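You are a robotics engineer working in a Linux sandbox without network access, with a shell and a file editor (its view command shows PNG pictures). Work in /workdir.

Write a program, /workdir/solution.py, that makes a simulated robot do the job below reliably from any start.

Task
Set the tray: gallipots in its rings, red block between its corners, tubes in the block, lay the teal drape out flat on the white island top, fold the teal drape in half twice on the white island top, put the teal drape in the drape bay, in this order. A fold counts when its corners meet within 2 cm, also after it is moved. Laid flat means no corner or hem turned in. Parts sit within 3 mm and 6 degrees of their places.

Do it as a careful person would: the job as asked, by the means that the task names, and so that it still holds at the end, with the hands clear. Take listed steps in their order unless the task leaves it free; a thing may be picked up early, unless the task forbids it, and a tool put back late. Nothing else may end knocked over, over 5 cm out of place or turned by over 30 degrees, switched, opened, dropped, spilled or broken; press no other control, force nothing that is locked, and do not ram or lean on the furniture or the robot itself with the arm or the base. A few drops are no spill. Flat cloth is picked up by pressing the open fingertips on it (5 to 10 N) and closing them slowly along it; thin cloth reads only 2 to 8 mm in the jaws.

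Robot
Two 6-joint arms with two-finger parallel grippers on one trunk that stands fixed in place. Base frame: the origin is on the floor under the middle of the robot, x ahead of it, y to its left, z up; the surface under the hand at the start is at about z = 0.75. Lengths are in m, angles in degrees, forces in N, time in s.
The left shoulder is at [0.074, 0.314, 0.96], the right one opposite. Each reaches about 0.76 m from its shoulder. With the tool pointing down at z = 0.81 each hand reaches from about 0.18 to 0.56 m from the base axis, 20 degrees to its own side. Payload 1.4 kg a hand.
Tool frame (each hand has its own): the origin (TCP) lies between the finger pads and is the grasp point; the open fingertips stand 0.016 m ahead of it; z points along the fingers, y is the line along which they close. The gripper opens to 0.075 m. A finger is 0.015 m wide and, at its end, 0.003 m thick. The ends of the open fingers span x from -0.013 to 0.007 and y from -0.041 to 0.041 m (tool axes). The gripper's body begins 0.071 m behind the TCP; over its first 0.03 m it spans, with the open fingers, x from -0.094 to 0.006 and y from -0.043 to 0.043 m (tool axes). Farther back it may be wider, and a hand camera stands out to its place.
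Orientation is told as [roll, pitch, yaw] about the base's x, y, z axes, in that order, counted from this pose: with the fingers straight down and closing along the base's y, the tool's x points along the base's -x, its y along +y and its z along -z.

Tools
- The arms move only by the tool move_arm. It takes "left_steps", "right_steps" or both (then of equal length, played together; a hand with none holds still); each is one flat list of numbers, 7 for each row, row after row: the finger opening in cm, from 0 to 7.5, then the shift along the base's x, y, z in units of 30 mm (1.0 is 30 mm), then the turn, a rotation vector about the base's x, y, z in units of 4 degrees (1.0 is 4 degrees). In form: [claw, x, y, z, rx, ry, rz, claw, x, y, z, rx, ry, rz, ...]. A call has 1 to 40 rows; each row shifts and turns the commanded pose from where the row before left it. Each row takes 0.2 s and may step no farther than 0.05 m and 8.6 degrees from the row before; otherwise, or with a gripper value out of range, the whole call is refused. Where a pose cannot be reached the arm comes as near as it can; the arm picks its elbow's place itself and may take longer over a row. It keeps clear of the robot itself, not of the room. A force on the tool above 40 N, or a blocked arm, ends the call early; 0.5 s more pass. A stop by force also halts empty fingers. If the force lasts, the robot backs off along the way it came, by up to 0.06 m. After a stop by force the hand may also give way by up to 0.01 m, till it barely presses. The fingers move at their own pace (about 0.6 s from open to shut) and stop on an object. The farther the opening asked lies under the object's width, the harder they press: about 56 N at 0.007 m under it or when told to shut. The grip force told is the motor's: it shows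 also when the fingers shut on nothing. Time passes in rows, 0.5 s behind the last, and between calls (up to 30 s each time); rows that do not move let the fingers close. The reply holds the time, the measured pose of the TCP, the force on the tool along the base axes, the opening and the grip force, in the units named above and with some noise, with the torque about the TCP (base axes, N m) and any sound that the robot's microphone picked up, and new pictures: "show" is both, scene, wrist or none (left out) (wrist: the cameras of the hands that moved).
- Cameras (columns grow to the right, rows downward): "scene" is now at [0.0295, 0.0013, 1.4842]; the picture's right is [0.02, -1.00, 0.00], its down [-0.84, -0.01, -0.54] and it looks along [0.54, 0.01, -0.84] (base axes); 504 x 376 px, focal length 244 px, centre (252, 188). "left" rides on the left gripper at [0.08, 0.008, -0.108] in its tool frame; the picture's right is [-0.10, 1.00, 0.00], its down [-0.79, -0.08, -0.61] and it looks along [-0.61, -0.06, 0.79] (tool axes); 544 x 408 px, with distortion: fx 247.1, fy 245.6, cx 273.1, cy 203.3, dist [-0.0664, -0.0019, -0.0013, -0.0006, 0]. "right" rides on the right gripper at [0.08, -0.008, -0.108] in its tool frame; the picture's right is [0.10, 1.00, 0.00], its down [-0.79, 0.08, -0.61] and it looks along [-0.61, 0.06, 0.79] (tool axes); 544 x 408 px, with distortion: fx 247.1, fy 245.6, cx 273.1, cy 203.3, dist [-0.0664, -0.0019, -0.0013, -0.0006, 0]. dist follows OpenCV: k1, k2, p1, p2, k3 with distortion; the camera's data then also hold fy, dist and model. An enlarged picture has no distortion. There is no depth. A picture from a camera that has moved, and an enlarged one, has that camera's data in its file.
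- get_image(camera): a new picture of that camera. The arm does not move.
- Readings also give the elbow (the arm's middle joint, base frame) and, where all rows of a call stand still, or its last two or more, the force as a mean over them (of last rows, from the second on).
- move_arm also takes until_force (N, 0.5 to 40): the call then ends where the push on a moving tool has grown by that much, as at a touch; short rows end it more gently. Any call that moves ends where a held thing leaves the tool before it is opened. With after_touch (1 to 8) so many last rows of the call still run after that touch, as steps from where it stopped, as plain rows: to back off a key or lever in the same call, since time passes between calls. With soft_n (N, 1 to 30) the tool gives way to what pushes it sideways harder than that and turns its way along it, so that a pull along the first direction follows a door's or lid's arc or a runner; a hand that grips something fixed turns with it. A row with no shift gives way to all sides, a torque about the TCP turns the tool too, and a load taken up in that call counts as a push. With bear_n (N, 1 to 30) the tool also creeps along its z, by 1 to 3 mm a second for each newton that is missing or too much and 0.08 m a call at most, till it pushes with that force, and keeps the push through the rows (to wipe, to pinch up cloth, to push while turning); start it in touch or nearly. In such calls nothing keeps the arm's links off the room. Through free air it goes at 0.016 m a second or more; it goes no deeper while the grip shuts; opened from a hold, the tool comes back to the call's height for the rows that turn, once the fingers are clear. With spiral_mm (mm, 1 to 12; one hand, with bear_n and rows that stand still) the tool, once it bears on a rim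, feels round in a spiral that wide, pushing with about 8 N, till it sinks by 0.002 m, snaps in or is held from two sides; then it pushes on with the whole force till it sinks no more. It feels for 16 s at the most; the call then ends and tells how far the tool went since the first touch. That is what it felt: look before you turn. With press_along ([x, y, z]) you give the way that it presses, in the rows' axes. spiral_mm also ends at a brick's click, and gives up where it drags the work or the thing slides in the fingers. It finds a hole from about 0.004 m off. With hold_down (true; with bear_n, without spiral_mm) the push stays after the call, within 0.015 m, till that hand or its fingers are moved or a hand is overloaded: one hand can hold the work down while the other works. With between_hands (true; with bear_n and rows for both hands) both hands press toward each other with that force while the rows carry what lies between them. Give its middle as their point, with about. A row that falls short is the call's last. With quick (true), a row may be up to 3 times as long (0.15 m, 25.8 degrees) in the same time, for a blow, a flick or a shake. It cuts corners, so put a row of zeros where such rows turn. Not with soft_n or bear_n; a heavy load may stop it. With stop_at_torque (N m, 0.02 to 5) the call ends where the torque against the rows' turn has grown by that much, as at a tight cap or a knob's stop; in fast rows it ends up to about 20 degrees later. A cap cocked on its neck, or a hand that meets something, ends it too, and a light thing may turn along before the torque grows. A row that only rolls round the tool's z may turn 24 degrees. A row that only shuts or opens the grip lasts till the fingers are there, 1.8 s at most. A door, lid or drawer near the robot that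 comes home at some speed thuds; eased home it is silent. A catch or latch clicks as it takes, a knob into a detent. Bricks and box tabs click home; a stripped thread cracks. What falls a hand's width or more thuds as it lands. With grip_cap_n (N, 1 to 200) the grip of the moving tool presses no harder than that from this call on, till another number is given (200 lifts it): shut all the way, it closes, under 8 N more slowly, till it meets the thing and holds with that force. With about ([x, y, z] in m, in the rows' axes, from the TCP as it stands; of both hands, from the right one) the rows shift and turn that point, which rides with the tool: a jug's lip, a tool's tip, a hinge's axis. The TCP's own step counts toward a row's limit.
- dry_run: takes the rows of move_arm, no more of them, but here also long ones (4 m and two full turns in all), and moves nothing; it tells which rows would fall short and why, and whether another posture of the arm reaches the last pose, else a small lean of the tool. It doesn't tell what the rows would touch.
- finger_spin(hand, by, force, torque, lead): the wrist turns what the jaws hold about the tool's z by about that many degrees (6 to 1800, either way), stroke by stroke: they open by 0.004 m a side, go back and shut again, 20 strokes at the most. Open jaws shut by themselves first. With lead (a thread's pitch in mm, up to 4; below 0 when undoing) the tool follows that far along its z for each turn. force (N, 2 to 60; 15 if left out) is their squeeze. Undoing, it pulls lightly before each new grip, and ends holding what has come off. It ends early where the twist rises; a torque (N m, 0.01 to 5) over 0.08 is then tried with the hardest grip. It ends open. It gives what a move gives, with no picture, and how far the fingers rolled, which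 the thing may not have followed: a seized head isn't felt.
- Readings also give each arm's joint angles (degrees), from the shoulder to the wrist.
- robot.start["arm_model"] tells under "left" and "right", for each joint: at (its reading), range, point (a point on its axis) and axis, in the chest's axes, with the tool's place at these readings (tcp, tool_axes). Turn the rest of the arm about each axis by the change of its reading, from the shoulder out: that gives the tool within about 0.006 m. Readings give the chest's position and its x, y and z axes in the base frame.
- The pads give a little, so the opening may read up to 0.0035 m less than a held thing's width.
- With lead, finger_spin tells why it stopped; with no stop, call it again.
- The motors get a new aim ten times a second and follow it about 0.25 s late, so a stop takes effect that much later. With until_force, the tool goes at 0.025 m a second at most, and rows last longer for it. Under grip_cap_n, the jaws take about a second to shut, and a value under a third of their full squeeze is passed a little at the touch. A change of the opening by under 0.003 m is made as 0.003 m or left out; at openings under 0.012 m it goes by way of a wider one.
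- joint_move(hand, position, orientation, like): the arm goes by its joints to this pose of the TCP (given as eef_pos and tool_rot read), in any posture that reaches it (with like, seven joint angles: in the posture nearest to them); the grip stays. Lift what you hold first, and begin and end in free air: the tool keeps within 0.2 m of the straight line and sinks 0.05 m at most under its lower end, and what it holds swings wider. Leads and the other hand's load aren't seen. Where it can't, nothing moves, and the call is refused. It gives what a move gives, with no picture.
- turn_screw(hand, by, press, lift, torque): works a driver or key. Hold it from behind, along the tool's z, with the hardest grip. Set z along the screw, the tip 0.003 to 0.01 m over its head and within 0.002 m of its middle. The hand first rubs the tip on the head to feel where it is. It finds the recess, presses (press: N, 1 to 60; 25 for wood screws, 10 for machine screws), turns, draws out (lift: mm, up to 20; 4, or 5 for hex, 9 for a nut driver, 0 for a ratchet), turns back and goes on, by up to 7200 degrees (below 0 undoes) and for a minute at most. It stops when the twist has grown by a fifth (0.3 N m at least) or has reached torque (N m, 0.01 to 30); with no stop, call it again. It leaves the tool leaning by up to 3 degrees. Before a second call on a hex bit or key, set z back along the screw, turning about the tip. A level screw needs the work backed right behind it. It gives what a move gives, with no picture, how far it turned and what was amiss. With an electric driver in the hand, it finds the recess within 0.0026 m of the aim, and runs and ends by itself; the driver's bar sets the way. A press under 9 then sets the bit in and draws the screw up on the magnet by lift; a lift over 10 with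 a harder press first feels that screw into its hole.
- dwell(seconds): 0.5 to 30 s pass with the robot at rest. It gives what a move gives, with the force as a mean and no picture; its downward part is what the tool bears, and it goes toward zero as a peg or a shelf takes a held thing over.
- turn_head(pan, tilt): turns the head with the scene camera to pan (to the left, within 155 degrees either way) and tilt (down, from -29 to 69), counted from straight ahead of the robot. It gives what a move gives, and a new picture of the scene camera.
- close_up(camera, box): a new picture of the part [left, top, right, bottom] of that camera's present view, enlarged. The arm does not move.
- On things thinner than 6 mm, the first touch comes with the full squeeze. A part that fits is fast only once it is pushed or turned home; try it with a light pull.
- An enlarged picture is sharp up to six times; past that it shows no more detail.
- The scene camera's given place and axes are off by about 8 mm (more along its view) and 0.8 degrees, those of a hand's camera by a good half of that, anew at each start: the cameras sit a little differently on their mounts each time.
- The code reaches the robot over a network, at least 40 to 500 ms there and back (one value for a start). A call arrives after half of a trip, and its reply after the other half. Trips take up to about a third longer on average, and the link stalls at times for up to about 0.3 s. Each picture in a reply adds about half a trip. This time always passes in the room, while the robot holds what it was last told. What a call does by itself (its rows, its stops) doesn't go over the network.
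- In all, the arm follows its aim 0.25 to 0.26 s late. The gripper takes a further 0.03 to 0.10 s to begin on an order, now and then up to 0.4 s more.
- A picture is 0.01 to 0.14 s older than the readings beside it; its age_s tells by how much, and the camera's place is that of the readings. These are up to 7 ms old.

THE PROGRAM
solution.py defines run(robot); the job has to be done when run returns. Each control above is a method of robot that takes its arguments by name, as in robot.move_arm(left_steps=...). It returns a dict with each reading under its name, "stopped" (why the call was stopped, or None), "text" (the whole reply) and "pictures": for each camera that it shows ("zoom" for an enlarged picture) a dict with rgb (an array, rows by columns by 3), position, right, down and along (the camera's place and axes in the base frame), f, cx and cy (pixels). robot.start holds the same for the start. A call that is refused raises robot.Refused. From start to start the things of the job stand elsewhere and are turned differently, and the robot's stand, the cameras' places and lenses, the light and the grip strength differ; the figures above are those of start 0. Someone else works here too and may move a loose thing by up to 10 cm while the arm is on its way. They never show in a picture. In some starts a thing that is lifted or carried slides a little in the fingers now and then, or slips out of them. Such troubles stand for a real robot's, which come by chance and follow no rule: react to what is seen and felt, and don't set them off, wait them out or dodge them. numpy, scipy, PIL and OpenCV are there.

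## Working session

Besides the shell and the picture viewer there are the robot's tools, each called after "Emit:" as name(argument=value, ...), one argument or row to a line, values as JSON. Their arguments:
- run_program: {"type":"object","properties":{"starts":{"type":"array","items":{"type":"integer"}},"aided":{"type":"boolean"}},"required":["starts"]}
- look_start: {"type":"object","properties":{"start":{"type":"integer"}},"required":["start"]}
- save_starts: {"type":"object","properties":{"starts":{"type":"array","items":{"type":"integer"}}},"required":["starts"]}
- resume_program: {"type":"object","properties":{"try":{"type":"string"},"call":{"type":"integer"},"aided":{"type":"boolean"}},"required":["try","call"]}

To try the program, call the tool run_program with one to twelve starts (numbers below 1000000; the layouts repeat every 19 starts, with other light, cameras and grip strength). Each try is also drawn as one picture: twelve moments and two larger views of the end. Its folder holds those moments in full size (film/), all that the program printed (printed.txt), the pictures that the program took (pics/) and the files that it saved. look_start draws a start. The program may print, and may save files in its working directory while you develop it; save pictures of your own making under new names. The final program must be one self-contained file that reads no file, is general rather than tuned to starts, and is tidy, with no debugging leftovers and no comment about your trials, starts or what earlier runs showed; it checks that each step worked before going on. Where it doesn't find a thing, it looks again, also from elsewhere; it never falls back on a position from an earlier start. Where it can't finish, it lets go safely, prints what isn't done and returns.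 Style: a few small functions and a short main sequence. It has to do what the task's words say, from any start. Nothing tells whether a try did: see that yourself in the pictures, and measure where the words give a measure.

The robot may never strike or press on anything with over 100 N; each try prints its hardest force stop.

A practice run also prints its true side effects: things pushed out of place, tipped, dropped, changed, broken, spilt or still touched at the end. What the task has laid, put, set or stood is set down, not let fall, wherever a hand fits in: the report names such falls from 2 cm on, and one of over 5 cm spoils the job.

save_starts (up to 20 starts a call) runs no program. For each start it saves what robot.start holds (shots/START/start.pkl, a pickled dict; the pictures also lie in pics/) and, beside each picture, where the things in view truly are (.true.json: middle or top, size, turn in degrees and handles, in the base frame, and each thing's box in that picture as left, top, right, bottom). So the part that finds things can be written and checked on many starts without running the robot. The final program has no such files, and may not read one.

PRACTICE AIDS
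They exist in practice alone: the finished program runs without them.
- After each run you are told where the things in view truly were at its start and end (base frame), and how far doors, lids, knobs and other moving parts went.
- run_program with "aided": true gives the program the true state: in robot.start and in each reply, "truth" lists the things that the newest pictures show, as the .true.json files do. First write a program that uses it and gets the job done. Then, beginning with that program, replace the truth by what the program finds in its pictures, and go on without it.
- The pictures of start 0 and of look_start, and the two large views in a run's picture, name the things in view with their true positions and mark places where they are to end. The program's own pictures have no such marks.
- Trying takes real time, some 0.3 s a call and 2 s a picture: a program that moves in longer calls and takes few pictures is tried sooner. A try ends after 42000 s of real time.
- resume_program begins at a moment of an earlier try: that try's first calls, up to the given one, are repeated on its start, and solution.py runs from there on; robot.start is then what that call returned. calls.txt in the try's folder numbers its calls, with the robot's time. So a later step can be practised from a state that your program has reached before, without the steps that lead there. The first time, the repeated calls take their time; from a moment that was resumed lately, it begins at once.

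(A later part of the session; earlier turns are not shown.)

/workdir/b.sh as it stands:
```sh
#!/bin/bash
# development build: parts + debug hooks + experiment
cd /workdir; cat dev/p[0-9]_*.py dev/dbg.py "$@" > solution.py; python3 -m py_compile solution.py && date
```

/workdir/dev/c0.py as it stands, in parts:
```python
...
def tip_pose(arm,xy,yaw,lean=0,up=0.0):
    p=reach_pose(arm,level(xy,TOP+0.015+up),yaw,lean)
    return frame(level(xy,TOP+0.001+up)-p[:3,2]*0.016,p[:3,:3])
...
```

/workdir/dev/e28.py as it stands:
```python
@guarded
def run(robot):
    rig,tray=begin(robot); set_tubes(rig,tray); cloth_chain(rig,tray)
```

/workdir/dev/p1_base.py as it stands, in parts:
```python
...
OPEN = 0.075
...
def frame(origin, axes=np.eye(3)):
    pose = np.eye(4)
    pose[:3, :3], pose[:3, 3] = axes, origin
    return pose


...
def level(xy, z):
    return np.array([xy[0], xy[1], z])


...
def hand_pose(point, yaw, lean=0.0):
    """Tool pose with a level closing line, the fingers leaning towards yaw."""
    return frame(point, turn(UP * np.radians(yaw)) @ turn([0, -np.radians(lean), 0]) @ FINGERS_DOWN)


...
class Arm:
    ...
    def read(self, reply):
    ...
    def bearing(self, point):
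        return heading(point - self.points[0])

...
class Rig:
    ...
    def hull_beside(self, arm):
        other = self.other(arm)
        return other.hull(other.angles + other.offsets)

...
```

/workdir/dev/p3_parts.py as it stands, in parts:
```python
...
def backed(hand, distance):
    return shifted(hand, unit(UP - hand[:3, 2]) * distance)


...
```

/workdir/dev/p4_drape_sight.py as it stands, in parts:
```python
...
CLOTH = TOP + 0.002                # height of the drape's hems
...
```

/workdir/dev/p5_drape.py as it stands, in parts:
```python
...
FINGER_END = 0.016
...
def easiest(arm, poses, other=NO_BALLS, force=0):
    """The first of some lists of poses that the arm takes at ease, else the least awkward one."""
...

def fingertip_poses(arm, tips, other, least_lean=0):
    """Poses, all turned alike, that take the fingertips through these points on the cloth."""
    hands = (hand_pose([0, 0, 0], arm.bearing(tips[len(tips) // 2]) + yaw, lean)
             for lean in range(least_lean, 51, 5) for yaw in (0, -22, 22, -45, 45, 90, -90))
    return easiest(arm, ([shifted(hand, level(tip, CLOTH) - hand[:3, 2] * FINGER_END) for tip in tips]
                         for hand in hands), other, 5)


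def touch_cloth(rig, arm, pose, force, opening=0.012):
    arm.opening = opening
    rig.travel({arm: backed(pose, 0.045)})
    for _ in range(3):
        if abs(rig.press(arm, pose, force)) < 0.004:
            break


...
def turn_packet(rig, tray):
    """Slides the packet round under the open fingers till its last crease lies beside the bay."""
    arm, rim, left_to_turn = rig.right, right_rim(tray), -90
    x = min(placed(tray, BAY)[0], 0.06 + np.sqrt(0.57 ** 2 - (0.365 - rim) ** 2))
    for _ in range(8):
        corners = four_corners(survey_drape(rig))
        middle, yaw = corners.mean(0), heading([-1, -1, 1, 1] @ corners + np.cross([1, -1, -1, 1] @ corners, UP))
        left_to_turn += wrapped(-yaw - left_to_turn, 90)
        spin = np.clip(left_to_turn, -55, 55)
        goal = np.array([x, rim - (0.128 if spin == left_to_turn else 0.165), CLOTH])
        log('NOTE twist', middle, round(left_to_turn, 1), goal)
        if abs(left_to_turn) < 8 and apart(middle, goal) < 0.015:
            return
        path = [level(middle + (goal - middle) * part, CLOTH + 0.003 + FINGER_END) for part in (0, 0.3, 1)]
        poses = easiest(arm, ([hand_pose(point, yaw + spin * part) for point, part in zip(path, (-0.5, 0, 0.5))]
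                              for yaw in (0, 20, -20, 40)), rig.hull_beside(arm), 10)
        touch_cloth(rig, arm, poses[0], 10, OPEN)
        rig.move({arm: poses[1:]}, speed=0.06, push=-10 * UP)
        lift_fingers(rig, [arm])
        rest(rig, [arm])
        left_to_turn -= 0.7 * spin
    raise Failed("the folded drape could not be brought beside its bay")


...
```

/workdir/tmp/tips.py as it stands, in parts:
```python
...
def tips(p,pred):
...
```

```bash
cd /workdir && cat dev/p1_base.py
```

```text
"""Sets the transfer tray, then spreads the teal drape, folds it twice and lays it in its bay."""
import cv2
import numpy as np
from scipy.optimize import least_squares
from scipy.spatial.transform import Rotation

TOP = 0.75                     # height of the island top
FLOOR = TOP + 0.004            # height of the tray's floor
UP = np.array([0.0, 0.0, 1.0])
FINGERS_DOWN = np.diag([-1.0, 1.0, -1.0])
OPEN = 0.075


class Failed(Exception):
    """A step did not work, and trying again has not helped."""


class Slipped(Failed):
    """A thing has left its place or the fingers; the step can begin again."""


# ---------------------------------------------------------------- geometry

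def turn(vector):
    return cv2.Rodrigues(np.asarray(vector, float))[0]


def turn_between(a, b):
    return Rotation.from_matrix(b[:3, :3] @ a[:3, :3].T).as_rotvec()


def frame(origin, axes=np.eye(3)):
    pose = np.eye(4)
    pose[:3, :3], pose[:3, 3] = axes, origin
    return pose


def shifted(pose, shift, spin=(0, 0, 0)):
    """The pose moved, and turned about its own origin, in base axes."""
    return frame(pose[:3, 3] + shift, turn(spin) @ pose[:3, :3])


def gap(a, b):
    return np.r_[b[:3, 3] - a[:3, 3], turn_between(a, b)]


def placed(pose, points):
    return np.asarray(points, float) @ pose[:3, :3].T + pose[:3, 3]


def level(xy, z):
    return np.array([xy[0], xy[1], z])


def unit(vector):
    return vector / np.linalg.norm(vector, axis=-1, keepdims=True)


def heading(vector):
    return np.degrees(np.arctan2(vector[1], vector[0]))


def toward(yaw):
    return np.array([np.cos(np.radians(yaw)), np.sin(np.radians(yaw)), 0.0])


def wrapped(angle, period=360):
    return (angle + period / 2) % period - period / 2


def hand_pose(point, yaw, lean=0.0):
    """Tool pose with a level closing line, the fingers leaning towards yaw."""
    return frame(point, turn(UP * np.radians(yaw)) @ turn([0, -np.radians(lean), 0]) @ FINGERS_DOWN)


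class View:
    """A picture with its camera: `told` is the camera's pose as read, `pose` the corrected one."""

    def __init__(self, picture, correct, cast):
        axes = np.stack([picture["right"], picture["down"], picture["along"]], axis=1)
        self.told = frame(picture["position"], Rotation.from_matrix(axes).as_matrix())
        self.correct = correct
        self.refresh()
        self.lens = np.array([[picture["f"], 0, picture["cx"] - 0.5],
                              [0, picture.get("fy", picture["f"]), picture["cy"] - 0.5], [0, 0, 1]])
        self.dist = np.array(picture.get("dist", np.zeros(5)), float)
        self.rgb = (picture["rgb"] / cast).astype(np.float32)
        self.size = np.array(self.rgb.shape[1::-1])

    def refresh(self):
        self.pose = self.correct(self.told)

    @property
    def origin(self):
        return self.pose[:3, 3]

    def project(self, points):
        local = placed(np.linalg.inv(self.pose), points)
        flat = local[..., :2] / np.maximum(local[..., 2:], 1e-3)
        x, y = np.moveaxis(np.clip(flat, -1.6, 1.6), -1, 0)
        k1, k2, p1, p2, k3 = self.dist
        r2 = x * x + y * y
        k = 1 + r2 * (k1 + r2 * (k2 + r2 * k3))
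        bent = [x * k + 2 * p1 * x * y + p2 * (r2 + 2 * x * x), y * k + 2 * p2 * x * y + p1 * (r2 + 2 * y * y)]
        return np.stack(bent, axis=-1) * self.lens.diagonal()[:2] + self.lens[:2, 2]

    def local_rays(self, pixels):
        pixels = np.asarray(pixels, float).reshape(-1, 1, 2)
        if not len(pixels):
            return np.zeros((0, 3))
        flat = cv2.undistortPointsIter(pixels, self.lens, self.dist, None, None, (3, 20, 1e-6))[:, 0]
        return np.c_[flat, np.ones(len(flat))]

    def rays(self, pixels):
        return self.local_rays(pixels) @ self.pose[:3, :3].T

    def on_level(self, pixels, z):
        return meet_level(self.origin, self.rays(pixels), z)

    def shows(self, pixels, margin=3):
        return np.all((pixels > margin) & (pixels < self.size - 1 - margin), axis=-1)

    def sample(self, image, points):
        return sample(image, self.project(points))


def meet_level(origin, rays, z):
    return origin + rays * ((z - origin[2]) / np.minimum(rays[:, 2], -1e-6))[:, None]


def sample(image, pixels):
    """Image values at fractional pixels, which come as rows by columns by 2."""
    pixels = pixels.astype(np.float32)
    return cv2.remap(image, pixels[..., 0], pixels[..., 1], cv2.INTER_LINEAR, borderMode=cv2.BORDER_REPLICATE)


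def colour_cast(rgb):
    """A camera's colour cast, judged from the lighter ones of the pixels that are nearly grey."""
    some = rgb[::4, ::4].reshape(-1, 3).astype(float)
    some = some[(some.max(1) < 250) & (some.min(1) > 0.55 * some.max(1)) & (some.min(1) > 50)]
    if len(some) < 200:
        return np.ones(3)
    some = some[some[:, 0] >= np.median(some[:, 0])]
    return np.median(some / some.mean(1, keepdims=True), axis=0)


# ---------------------------------------------------------------- arms

JOINTS = [0, 1, 3, 4, 5, 6]                                    # the third reading is no joint
FRICTION = np.radians([0.2, 0.55, 0.45, 0.45, 0.4, 0.35])      # how far a moving joint trails its aim
STIFFNESS = np.array([80.0, 80, 80, 20, 10, 10])               # N m / rad
SAG = 0.00015                                                  # m / N by which the arm bends unread
ELBOW_BENT = np.radians(27)
STAND = np.array([0.176, 0.44, 0.858])                          # the arms keep out of this box round the robot
HAND_BALLS = np.array([[0.08, 0, -0.108, 0.026], [0.03, 0, -0.14, 0.015],          # camera and its rod
                       [-0.044, 0.018, -0.112, 0.046], [-0.044, -0.018, -0.112, 0.046],
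                       [-0.01, 0.042, -0.09, 0.018], [-0.01, -0.042, -0.09, 0.018], [-0.03, 0, -0.06, 0.035]])
LINK_RADII = (0.06, 0.045, 0.04, 0.04)
NO_BALLS = np.zeros((0, 4))


class Arm:
    """Kinematics of one arm, with the errors of its joint readings and of its camera's mount."""

    def __init__(self, side, start):
        model, chest = start["arm_model"][side], np.array(start["chest position"])
        self.side = side
        self.zero = np.radians(model["at"])[JOINTS]
        self.limits = np.radians(model["range"])[JOINTS] + np.radians([4, -4])
        self.limits[2, 0] = ELBOW_BENT
        self.points = np.array(model["point"])[JOINTS] + chest
        self.axes = unit(np.array(model["axis"])[JOINTS])
        self.tool = frame(model["tcp"] + chest, Rotation.from_matrix(np.transpose(model["tool_axes"])).as_matrix())
        self.offsets, self.mount = np.zeros(6), np.zeros(6)
        self.lead = np.array([-FRICTION, FRICTION])   # aim minus angle, turning down and up
        self.way = np.zeros(6)
        self.obstacles = NO_BALLS
        self.read(start)
        self.aim, self.opening = self.angles, OPEN

    def read(self, reply):
        axes = Rotation.from_euler("xyz", reply[self.side + "_tool_rot"], degrees=True).as_matrix()
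        told = frame(reply[self.side + "_eef_pos"], axes @ FINGERS_DOWN)
        self.angles = np.radians(reply[self.side + "_joint angles"])[JOINTS]
        pose, jacobian = self.forward(self.angles)
        weight = np.array([1, 1, 1, 0.1, 0.1, 0.1])
        self.angles = self.angles + damped_solve(jacobian * weight[:, None], gap(pose, told) * weight, 0.05)
        self.told = told
        self.width = reply[self.side + "_width"]
        self.force = np.array(reply[self.side + "_contact_force"])

    def chain(self, angles):
        """The joints' points and axes, and the tool's pose, at these joint angles."""
        chain, points, axes = np.eye(4), [], []
        for point, axis, angle in zip(self.points, self.axes, angles - self.zero):
            points.append(placed(chain, point))
            axes.append(chain[:3, :3] @ axis)
            spin = turn(axis * angle)
            chain = chain @ frame(point - spin @ point, spin)
        return np.array(points), np.array(axes), chain @ self.tool

    def forward(self, angles):
        """Tool pose and Jacobian at these joint angles."""
        points, axes, pose = self.chain(angles)
        return pose, np.vstack([np.cross(axes, pose[:3, 3] - points).T, axes.T])

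    def hull(self, angles):
        """Balls, as x, y, z and radius, that cover the hand and then the arm."""
        points, _, pose = self.chain(angles)
        links = [np.c_[np.linspace(a, b, 7), np.full(7, radius)]
                 for a, b, radius in zip(points[1:], points[2:], LINK_RADII)]
        return np.vstack([np.c_[placed(pose, HAND_BALLS[:, :3]), HAND_BALLS[:, 3]], *links])

    def solve(self, pose, angles=None):
        """Joint readings that put the tool at this true pose, and whether they reach it."""
        if angles is None:
            swing = np.radians(self.bearing(pose[:3, 3])) * self.axes[0, 2]
            angles = np.r_[swing, np.radians([25, 95, 50, 90, 0])]
        weight, miss = np.array([1, 1, 1, 0.2, 0.2, 0.2]), 0
        for _ in range(30):
            now, jacobian = self.forward(angles + self.offsets)
            error = gap(now, pose) * weight
            if np.linalg.norm(error) < 5e-5 or abs(miss - np.linalg.norm(error)) < 0.01 * miss:
                break
            miss = np.linalg.norm(error)
            step = damped_solve(jacobian * weight[:, None], error, 0.01)
            angles = np.clip(angles + step * min(1, 0.4 / np.abs(step).max()), *self.limits.T)
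        return angles, np.linalg.norm(error) < 1e-3

    def strain(self, pose, other=NO_BALLS, force=0):
        """How awkward a pose is: infinite where it is out of reach or the hand has no room."""
        angles, found = self.solve(pose)
        if not found or np.any(np.abs(angles[:, None] - self.limits) < 0.05) or self.room(angles, force) < 0:
            return np.inf
        crowding = max(0, 0.045 - ball_gap(self.hull(angles + self.offsets), other))
        return max(0, 50 - np.degrees(angles[2])) + 1500 * crowding

    def reaches(self, *poses):
        return all(self.strain(pose) < np.inf for pose in poses)

    def room(self, angles, force=0):
        """The hand's distance from the robot's stand, from the island and from what stands on it."""
        aim = angles + self.yielding(angles, -UP * force) if force else angles
        told, true = self.hull(aim)[:len(HAND_BALLS)], self.hull(angles + self.offsets)
        stand = (np.abs(told[:, :3]) - told[:, 3:] - STAND).max(1).min()
        return min(stand, (true[:, 2] - true[:, 3]).min() - TOP - 0.006, ball_gap(true, self.obstacles))

    def yielding(self, angles, push):
        """How far the joints' aims have to lie beyond their angles for the tool to push so."""
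        return self.forward(angles)[1][:3].T @ push / STIFFNESS

    def bearing(self, point):
        return heading(point - self.points[0])

    def true_tool(self, angles, told, offsets):
        return self.forward(angles + offsets)[0] @ np.linalg.inv(self.forward(angles)[0]) @ told

    @property
    def pose(self):
        return self.true_tool(self.angles, self.told, self.offsets)

    @property
    def point(self):
        return self.pose[:3, 3]

    def correct_by(self, shift):
        """Takes it that the tool truly lies shifted by so much from where it was thought to be."""
        self.offsets = self.offsets + damped_solve(self.forward(self.angles)[1], np.r_[shift, 0, 0, 0], 0.02)

    def camera_correction(self):
        """A function from the camera's told pose to its true one, for the present posture."""
        angles, told = self.angles, self.told

        def correct(camera, errors=None):
            errors = np.r_[self.offsets, self.mount] if errors is None else errors
            on_tool = shifted(np.linalg.inv(told) @ camera, errors[6:9], errors[9:])
            return self.true_tool(angles, told, errors[:6]) @ on_tool
        return correct

    def aims(self, poses, push):
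        """Joint aims that follow the poses, leading friction and pushing with the given force."""
        angles, aims = self.angles, []
        for pose in poses:
            before, angles = angles, self.solve(pose, angles)[0]
            if np.linalg.norm(self.forward(angles + self.offsets)[0][:3, 3] - pose[:3, 3]) > 0.01:
                raise Failed(f"a place is out of the {self.side} arm's reach")
            self.way = np.clip(self.way + (angles - before) / np.radians(0.06), -1, 1)
            lead = (self.lead[0] * (1 - self.way) + self.lead[1] * (1 + self.way)) / 2
            aims.append(angles + lead + self.yielding(angles, push))
        self.goal = angles
        return aims

    def learn_lead(self):
        self.aim = self.angles + np.clip(self.aim - self.angles, -0.035, 0.035)
        short = np.clip(self.goal - self.angles, -0.01, 0.01) * 0.6
        self.lead += np.outer([1, 0], short * (self.way < -0.5)) + np.outer([0, 1], short * (self.way > 0.5))
        self.lead = np.clip(self.lead, np.array([-3 * FRICTION, -FRICTION]), np.array([FRICTION, 3 * FRICTION]))

    def row(self, aim, opening):
        step = gap(self.forward(self.aim)[0], self.forward(aim)[0])
        self.aim = aim
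        return [opening * 100, *(step[:3] / 0.03), *(np.degrees(step[3:]) / 4)]


def ball_gap(some, others):
    gaps = np.linalg.norm(some[:, None, :3] - others[:, :3], axis=2) - some[:, 3:] - others[:, 3]
    return gaps.min(initial=1.0)


def damped_solve(matrix, wanted, damping):
    return matrix.T @ np.linalg.solve(matrix @ matrix.T + damping ** 2 * np.eye(len(wanted)), wanted)


def steps_needed(a, b, shift, degrees):
    step = gap(a, b)
    return max(1, int(np.ceil(max(np.linalg.norm(step[:3]) / shift, np.degrees(np.linalg.norm(step[3:])) / degrees))))


class Rig:
    """The robot: moves its arms along true poses and takes pictures with corrected cameras."""

    def __init__(self, robot):
        self.robot = robot
        self.left, self.right = self.arms = [Arm(side, robot.start) for side in ("left", "right")]
        self.head_errors = np.zeros(6)
        self.casts = {camera: colour_cast(picture["rgb"]) for camera, picture in robot.start["pictures"].items()}
        self.scene = self.view(robot.start["pictures"]["scene"])
        self.eyes = {arm: (self.view(robot.start["pictures"][arm.side], arm), arm.pose) for arm in self.arms}

    def other(self, arm):
        return self.right if arm is self.left else self.left

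    def hull_beside(self, arm):
        other = self.other(arm)
        return other.hull(other.angles + other.offsets)

    def view(self, picture, arm=None):
        if arm:
            return View(picture, arm.camera_correction(), self.casts[arm.side])
        return View(picture, self.correct_head, self.casts["scene"])

    def correct_head(self, camera, errors=None):
        errors = self.head_errors if errors is None else errors
        return camera @ frame(errors[:3], turn(errors[3:]))

    def call(self, tool, **arguments):
        reply = getattr(self.robot, tool)(**arguments)
        for arm in self.arms:
            if arm.side + "_eef_pos" in reply:
                arm.read(reply)
        return reply

    def look(self, arm=None):
        """A whole picture from this arm's camera, or from the head's."""
        camera = arm.side if arm else "scene"
        view = self.view(self.call("get_image", camera=camera)["pictures"][camera], arm)
        if not arm:
            self.scene = view
        return view

    def zoom(self, points, arm=None):
        """A picture from this arm's camera, or from the head's, enlarged to hold these points."""
        whole = self.scene
        if arm:
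            whole, hand = self.eyes[arm]
            points = placed(hand @ np.linalg.inv(arm.pose), points)
        pixels, size = whole.project(points), whole.size
        half = size / 2 * np.clip((np.ptp(pixels, axis=0) / size).max(), 1 / 6, 1)
        middle = np.clip((pixels.min(0) + pixels.max(0)) / 2, half, size - half)
        box = [int(round(edge)) for edge in (*(middle - half), *(middle + half))]
        return self.view(self.call("close_up", camera=arm.side if arm else "scene", box=box)["pictures"]["zoom"], arm)

    def play(self, aims, openings=None, **options):
        """Sends the arms through joint aims; returns why they were stopped, or None."""
        if self.clearance(aims) < 0.008:
            raise Failed("the arms would get in each other's way")
        rows = {arm: [] for arm in aims}
        for index in range(len(next(iter(aims.values())))):
            ends = {arm: (arm.aim, aims[arm][index]) for arm in aims}
            parts = max(steps_needed(arm.forward(a)[0], arm.forward(b)[0], 0.047, 8) for arm, (a, b) in ends.items())
            for arm, (a, b) in ends.items():
                opening = openings[arm][index] if openings else arm.opening
                rows[arm] += [arm.row(a + (b - a) * (part + 1) / parts, opening) for part in range(parts)]
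                arm.opening = opening
        for first in range(0, len(next(iter(rows.values()))), 40):
            steps = {arm.side + "_steps": np.ravel(rows[arm][first:first + 40]).tolist() for arm in aims}
            reply = self.call("move_arm", **steps, **options)
            halted = [arm for arm in aims if reply["stopped"] or f"{arm.side} hand out of reach" in reply["text"]]
            for arm in halted:
                arm.aim, arm.way = arm.angles, np.zeros(6)
            if halted:
                return reply["stopped"] or "out of reach"
        return None

    def clearance(self, aims):
        """How near the arms come to each other on their way through these joint aims."""
        count = len(next(iter(aims.values())))
        hulls = [[arm.hull(angles + arm.offsets) for angles in aims.get(arm, [arm.angles] * count)] for arm in self.arms]
        return min(map(ball_gap, *hulls))

    def move(self, paths, speed=0.18, push=(0, 0, 0), learn=True, **options):
        """Takes each arm in straight lines through its poses, all in step."""
        last, poses = {arm: arm.pose for arm in paths}, {arm: [] for arm in paths}
        for index in range(len(next(iter(paths.values())))):
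            count = max(steps_needed(last[arm], paths[arm][index], speed * 0.2, 7.5) for arm in paths)
            for arm in paths:
                step = gap(last[arm], paths[arm][index])
                poses[arm] += [shifted(last[arm], step[:3] * part, step[3:] * part)
                               for part in np.arange(1, count + 1) / count]
                last[arm] = paths[arm][index]
        stopped = self.play({arm: arm.aims(poses[arm], np.array(push)) for arm in paths}, **options)
        if learn and not stopped and not np.any(push):
            for arm in paths:
                arm.learn_lead()
        return stopped

    def travel(self, goals, **options):
        """Swings each arm through the free air to its pose, round its own base and evenly in height."""
        if not all(arm.solve(pose)[1] for arm, pose in goals.items()):
            raise Failed("a place is out of reach")
        ends = {arm: (arm.angles, arm.solve(pose)[0]) for arm, pose in goals.items()}
        count = max(max(steps_needed(arm.pose, goals[arm], 0.033, 5.5), int(np.abs(b - a).max() / 0.11))
                    for arm, (a, b) in ends.items())
        paths = {arm: [arm.forward(angles + arm.offsets)[0] for angles in np.linspace(a, b, count + 1)[1:]]
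                 for arm, (a, b) in ends.items()}
        for arm, path in paths.items():
            for pose, z in zip(path, np.linspace(arm.point[2], path[-1][2, 3], count + 1)[1:]):
                pose[2, 3] = z
        return self.move(paths, speed=0.23, **options)

    def settle(self, poses, within=0.001, tries=4):
        """Repeats a move until friction leaves the tools no farther off than that."""
        for _ in range(tries):
            off = {arm: [pose] for arm, pose in poses.items() if np.linalg.norm(pose[:3, 3] - arm.point) > within}
            if not off or self.move(off):
                break

    def press(self, arm, pose, force):
        """Presses on a surface that is expected at this pose; returns how much lower it was felt."""
        self.move({arm: [shifted(pose, UP * 0.012)]}, speed=0.1)
        stages = [(0.009, 0), (0.006, 0), (0.003, 0), (0, 0), (0, 1 / 3), (0, 2 / 3), (0, 1)]
        self.play({arm: [arm.aims([shifted(pose, UP * z)], -UP * force * part)[0] for z, part in stages]})
        lower = pose[2, 3] - arm.point[2] - force * SAG
        arm.correct_by(UP * lower)
        return lower

    def grip(self, arms, opening, steps=1, **options):
        openings = {arm: np.linspace(arm.opening, opening, steps + 1)[1:] for arm in arms}
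        return self.play({arm: [arm.aim] * steps for arm in arms}, openings, **options)
```

```bash
cd /workdir && cat dev/p4_drape_sight.py; cat tmp/fake.py; cat tmp/g.sh
```

```text
# ---------------------------------------------------------------- seeing the drape

CLOTH = TOP + 0.002                # height of the drape's hems
DRAPE = np.array([0.412, 0.353])    # its length and width


def teal_mask(view):
    """The drape's pixels, with those that its sheen makes pale."""
    red, green, blue = colours(view)
    hue, strength = (blue < 1.12 * green) & (blue > red), (green - red - 4) / (green + red + 1)
    _, labels = cv2.connectedComponents((hue & (strength > 0.075)).astype(np.uint8))
    sure = np.bincount(labels[hue & (strength > 0.22)], minlength=labels.max() + 1)
    return (sure > np.maximum(20, 0.02 * np.bincount(labels.ravel())))[labels] & (labels > 0)


def teal_outline(view, z=CLOTH):
    """Points along the drape's outline, where it shows against something light."""
    mask = teal_mask(view)
    if mask.sum() < 100:
        return np.zeros((0, 3))
    pixels = outline(view, mask, view.rgb[..., 0])
    lightest = cv2.dilate(colours(view)[0], np.ones((7, 7)))[tuple(np.round(pixels).astype(int).T[::-1])]
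    return view.on_level(pixels[lightest > 1.3 * np.median(view.rgb[..., 0][mask]) + 15], z)


def flat_points(points):
    return np.asarray(points, np.float32)[:, :2].copy()


def survey_drape(rig):
    """The drape's outline in an enlarged picture from the head."""
    for view in head_views(rig):
        patches = [view.on_level(pixels_of(blob), CLOTH) for blob in blobs(teal_mask(view), 300)]
        patch = next((patch for patch in patches if np.linalg.norm(patch.mean(0)[:2]) < 0.85), None)
        if patch is not None and view.shows(view.project(patch)).all():
            hull = cv2.convexHull(flat_points(patch))
            points = teal_outline(rig.zoom(np.vstack([patch + [0.03, 0.03, 0], patch - [0.03, 0.03, 0]])))
            points = points[[cv2.pointPolygonTest(hull, point, True) > -0.015 for point in flat_points(points)]]
            if len(points) > 100:
                return points
    raise Failed("the drape was not found")


def near_hem(points):
    """The left and right ends of the widest side that faces the robot and is about straight."""
    hull = cv2.approxPolyDP(cv2.convexHull(flat_points(points)), 0.005, True)[:, 0]
    hull = np.c_[hull, np.full(len(hull), CLOTH)]
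    sides = [(a, b) for a in hull for b in hull
             if a[1] > b[1] and ((a - hull) @ np.cross(unit(a - b), UP)).max() < 0.022]
    return max(sides, key=lambda side: side[0][1] - side[1][1])


def four_corners(points):
    """The corners of an outline: near left, near right, far right and far left."""
    yaw = wrapped(cv2.minAreaRect(flat_points(points))[2], 90)
    return np.array([points[(points @ toward(yaw + angle)).argmax()] for angle in (135, 225, 315, 45)])


def side_lengths(corners):
    return np.linalg.norm(corners - np.roll(corners, -1, axis=0), axis=1)


def sight_corner(points, guess, along, inward, doubt):
    """The corner of an outline, near the guess, from which its sides run these two ways; or None."""
    near = points[np.linalg.norm((points - guess)[:, :2], axis=1) < doubt + 0.015]
    if not len(near):
        return None
    tip = corner = near[(near @ (along + inward)).argmin()]
    for way, across in ((along, inward), (inward, along)):
        run, aside = (points - tip) @ way, (points - tip) @ across
        aside = aside[(np.abs(run - 0.02) < 0.011) & (np.abs(aside) < 0.6 * run)]
        if len(aside) < 3:
            return None
        corner = corner + across * np.median(aside)
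    return corner if apart(corner, guess) < doubt else None


def sight_hem(points, guess, inward):
    """The point of an outline that lies straight in or out from the guess; or None."""
    depth, aside = (points - guess) @ inward, (points - guess) @ np.cross(UP, inward)
    depth = depth[(np.abs(aside) < 0.025) & (np.abs(depth) < 0.03)]
    return guess + inward * np.median(depth) if len(depth) >= 6 else None


def has_size(points, sides, play):
    """Whether an outline is a rectangle with these sides, ahead and across, so that nothing is turned in or out."""
    corners = four_corners(points)
    polygon = flat_points(corners)
    astray = np.percentile([abs(cv2.pointPolygonTest(polygon, point, True)) for point in flat_points(points)], 99)
    log('NOTE size', ((side_lengths(corners) - np.tile(sides[::-1], 2)) * 1000).round(), round(astray * 1000))
    return max(*np.abs(side_lengths(corners) - np.tile(sides[::-1], 2)), astray) < play
# kinematics-only harness: exec() it, then rig,tray=fake('036_start14'); CL[0]= corner list
exec(open('/workdir/tmp/dev.py').read())
import time
def log(*a):
    if VERB[0]: print(*a)
VERB=[False]; CL=[None]; STAT={}
def probe(*a): pass
def dump(*a,**k): pass
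class V:
    def refresh(s): pass
def outline_of(c): return np.vstack([np.linspace(a,b,200) for a,b in zip(c,np.roll(c,-1,0))])
def teal_outline(view,z=CLOTH): return outline_of(np.array([level(p,CLOTH) for p in CL[0]]))
def survey_drape(rig): return teal_outline(None)
class Fake(Rig):
    def look(s,arm=None): return V()
    def play(s,aims,openings=None,**o):
        c=s.clearance(aims); fn=sys._getframe(1); names=[]
        while fn: names.append(fn.f_code.co_name); fn=fn.f_back
        names='<'.join(n for n in names[:5] if n not in('move','<module>'))
        if c<0.03: print('   clearance %.3f'%c,names)
        for a,L in aims.items():
            pushing=np.abs(L[-1]-a.goal).max()>0.015 if hasattr(a,'goal') else False
            for q in L:
                h=a.hull(q)[:len(HAND_BALLS)]; st=(np.abs(h[:,:3])-h[:,3:]-[.17,.44,.852]).max(1).min()
                t=a.hull(q+a.offsets); ob=ball_gap(t,a.obstacles)
                if st<0 or (ob<-0.002 and not pushing): print('   %s stand %.3f obstacle %.3f'%(a.side,st,ob),names); break
            j3=np.degrees(min(q[2] for q in L))
            if j3<38: print('   %s J3 %.0f'%(a.side,j3),names)
            a.aim=L[-1]; a.angles=a.goal.copy(); a.told=a.forward(a.angles)[0]
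            if openings: a.opening=openings[a][-1]
            a.width=max(a.opening,0.002)
def fake(run,tray_xy=None):
    st=pickle.load(open(f'/workdir/runs/{run}/cal.pkl','rb'))
    rig=Fake.__new__(Fake); rig.left,rig.right=rig.arms=[mkarm(d) for d in st['arms']]
    tray=st['tray'] if tray_xy is None else tray_frame([tray_xy[0]-0.128,tray_xy[1],0])
    rim=np.vstack([np.linspace(a,b,16) for a,b in zip(TRAY_RIM,np.roll(TRAY_RIM,1,0))])
    for a in rig.arms: a.obstacles=np.vstack([np.c_[placed(tray,rim)-UP*0.008,np.full(64,0.014)],[[*placed(tray,CORNERS+[0,s,z]),0.016] for s in(-0.015,0.015) for z in (0.072,0.05)]])
    return rig,tray
def rect(x,y,lx,ly,yaw=0): return [np.array([x,y,0])+toward(yaw)*a+toward(yaw-90)*b for a,b in((0,0),(0,ly),(lx,ly),(lx,0))]
#!/bin/bash
# g.sh RUN [pattern to drop]
cd /workdir; for d in runs/$1*; do echo "== ${d#runs/}"; grep -E "^(DRAPE|NOTE)|reach,|stopped|left the" $d/log.txt | grep -v -E "NOTE probe|${2:-zzzz}" | sed -E "s/ \| .* (stopped in|left hand out|right hand out)/ \1/; s/\{'top_z': ([0-9.]*), 'lies_open': /\1 /; s/NOTE //; s/array|np.float64//g; s/approached as far as the arm can: //; s/; the commanded pose.*//; s/[][(),}]/ /g; s/ +/ /g; s/\b0\.([0-9])/.\1/g" | uniq | cut -c1-170; done
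```

```bash
cd /workdir && python3 - <<'EOF'
p='dev/p5_drape.py'; s=open(p).read()
old=s[s.index("        path = [level(middle + (goal - middle) * part, CLOTH + 0.003"):s.index("        touch_cloth(rig, arm, poses[0], 10, OPEN)")]
new='''        tips = [level(middle + (goal - middle) * part, CLOTH + 0.003) for part in (0, 0.3, 1)]
        poses = easiest(arm, ([backed(hand_pose(tip, arm.bearing(goal) + yaw + spin * part, lean), FINGER_END)
                               for tip, part in zip(tips, (-0.5, 0, 0.5))]
                              for lean in (0, 12, 24, 36) for yaw in (0, -20, 20)), rig.hull_beside(arm), 10)
'''
s=s.replace(old,new); open(p,'w').write(s)
EOF
grep -n "def backed" -A4 dev/p3_parts.py; python3 tmp/t6.py 2>&1 | tail -50
```

```text
187:def backed(hand, distance):
188-    return shifted(hand, unit(UP - hand[:3, 2]) * distance)
189-
190-
191-def choose_part(rig, tray, step):

 036_start14 (0.428, 0.08)
   fold1 ok 0.8s    left J3 37 turn_strip<attempt
   left J3 36 lift_fingers<turn_strip<attempt
   turn ok 1.2s    fold2 ok 0.8s    iron ok 0.5s    twist FAILED the folded drape could not be brought beside its bay ['turn_packet']
   stow ok 0.3s 
 036_start5 (0.478, 0.13)
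   fold1 ok 0.8s    turn ok 0.3s    fold2 ok 0.7s    iron ok 0.5s    twist FAILED the folded drape could not be brought beside its bay ['turn_packet']
   left J3 36 scoop<stow<attempt
   stow ok 0.3s 
 036_start17 (0.428, 0.23)
   fold1 ok 0.7s    turn ok 0.3s    fold2 ok 0.7s    iron ok 0.5s    twist FAILED the folded drape could not be brought beside its bay ['turn_packet']
   stow ok 0.2s 
 036_start5 (0.478, 0.23)
   left J3 31 set_down<tip_over<fold<fold_once<attempt
   fold1 ok 0.6s    turn ok 0.3s    fold2 ok 0.7s    iron ok 0.5s    twist FAILED the folded drape could not be brought beside its bay ['turn_packet']
   stow ok 0.2s 
```

```bash
cd /workdir && python3 - <<'EOF'
p='dev/p5_drape.py'; s=open(p).read()
s=s.replace('''([backed(hand_pose(tip, arm.bearing(goal) + yaw + spin * part, lean), FINGER_END)
''','''([tip_pose(tip, arm.bearing(goal) + yaw + spin * part, lean)
''')
old=s[s.index("def fingertip_poses"):s.index("def touch_cloth")]
new='''def tip_pose(tip, yaw, lean):
    return hand_pose(tip, yaw, lean) @ frame([0, 0, -FINGER_END])


def fingertip_poses(arm, tips, other, least_lean=0):
    """Poses, all turned alike, that take the fingertips through these points on the cloth."""
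    bearing = arm.bearing(tips[len(tips) // 2])
    return easiest(arm, ([tip_pose(level(tip, CLOTH), bearing + yaw, lean) for tip in tips]
                         for lean in range(least_lean, 51, 5) for yaw in (0, -22, 22, -45, 45, 90, -90)), other, 5)


'''
s=s.replace(old,new); open(p,'w').write(s)
EOF
python3 tmp/t6.py 2>&1 | grep -c ok; ./b.sh dev/d0.py dev/e28.py
```

```text
9
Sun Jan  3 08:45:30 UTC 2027
```

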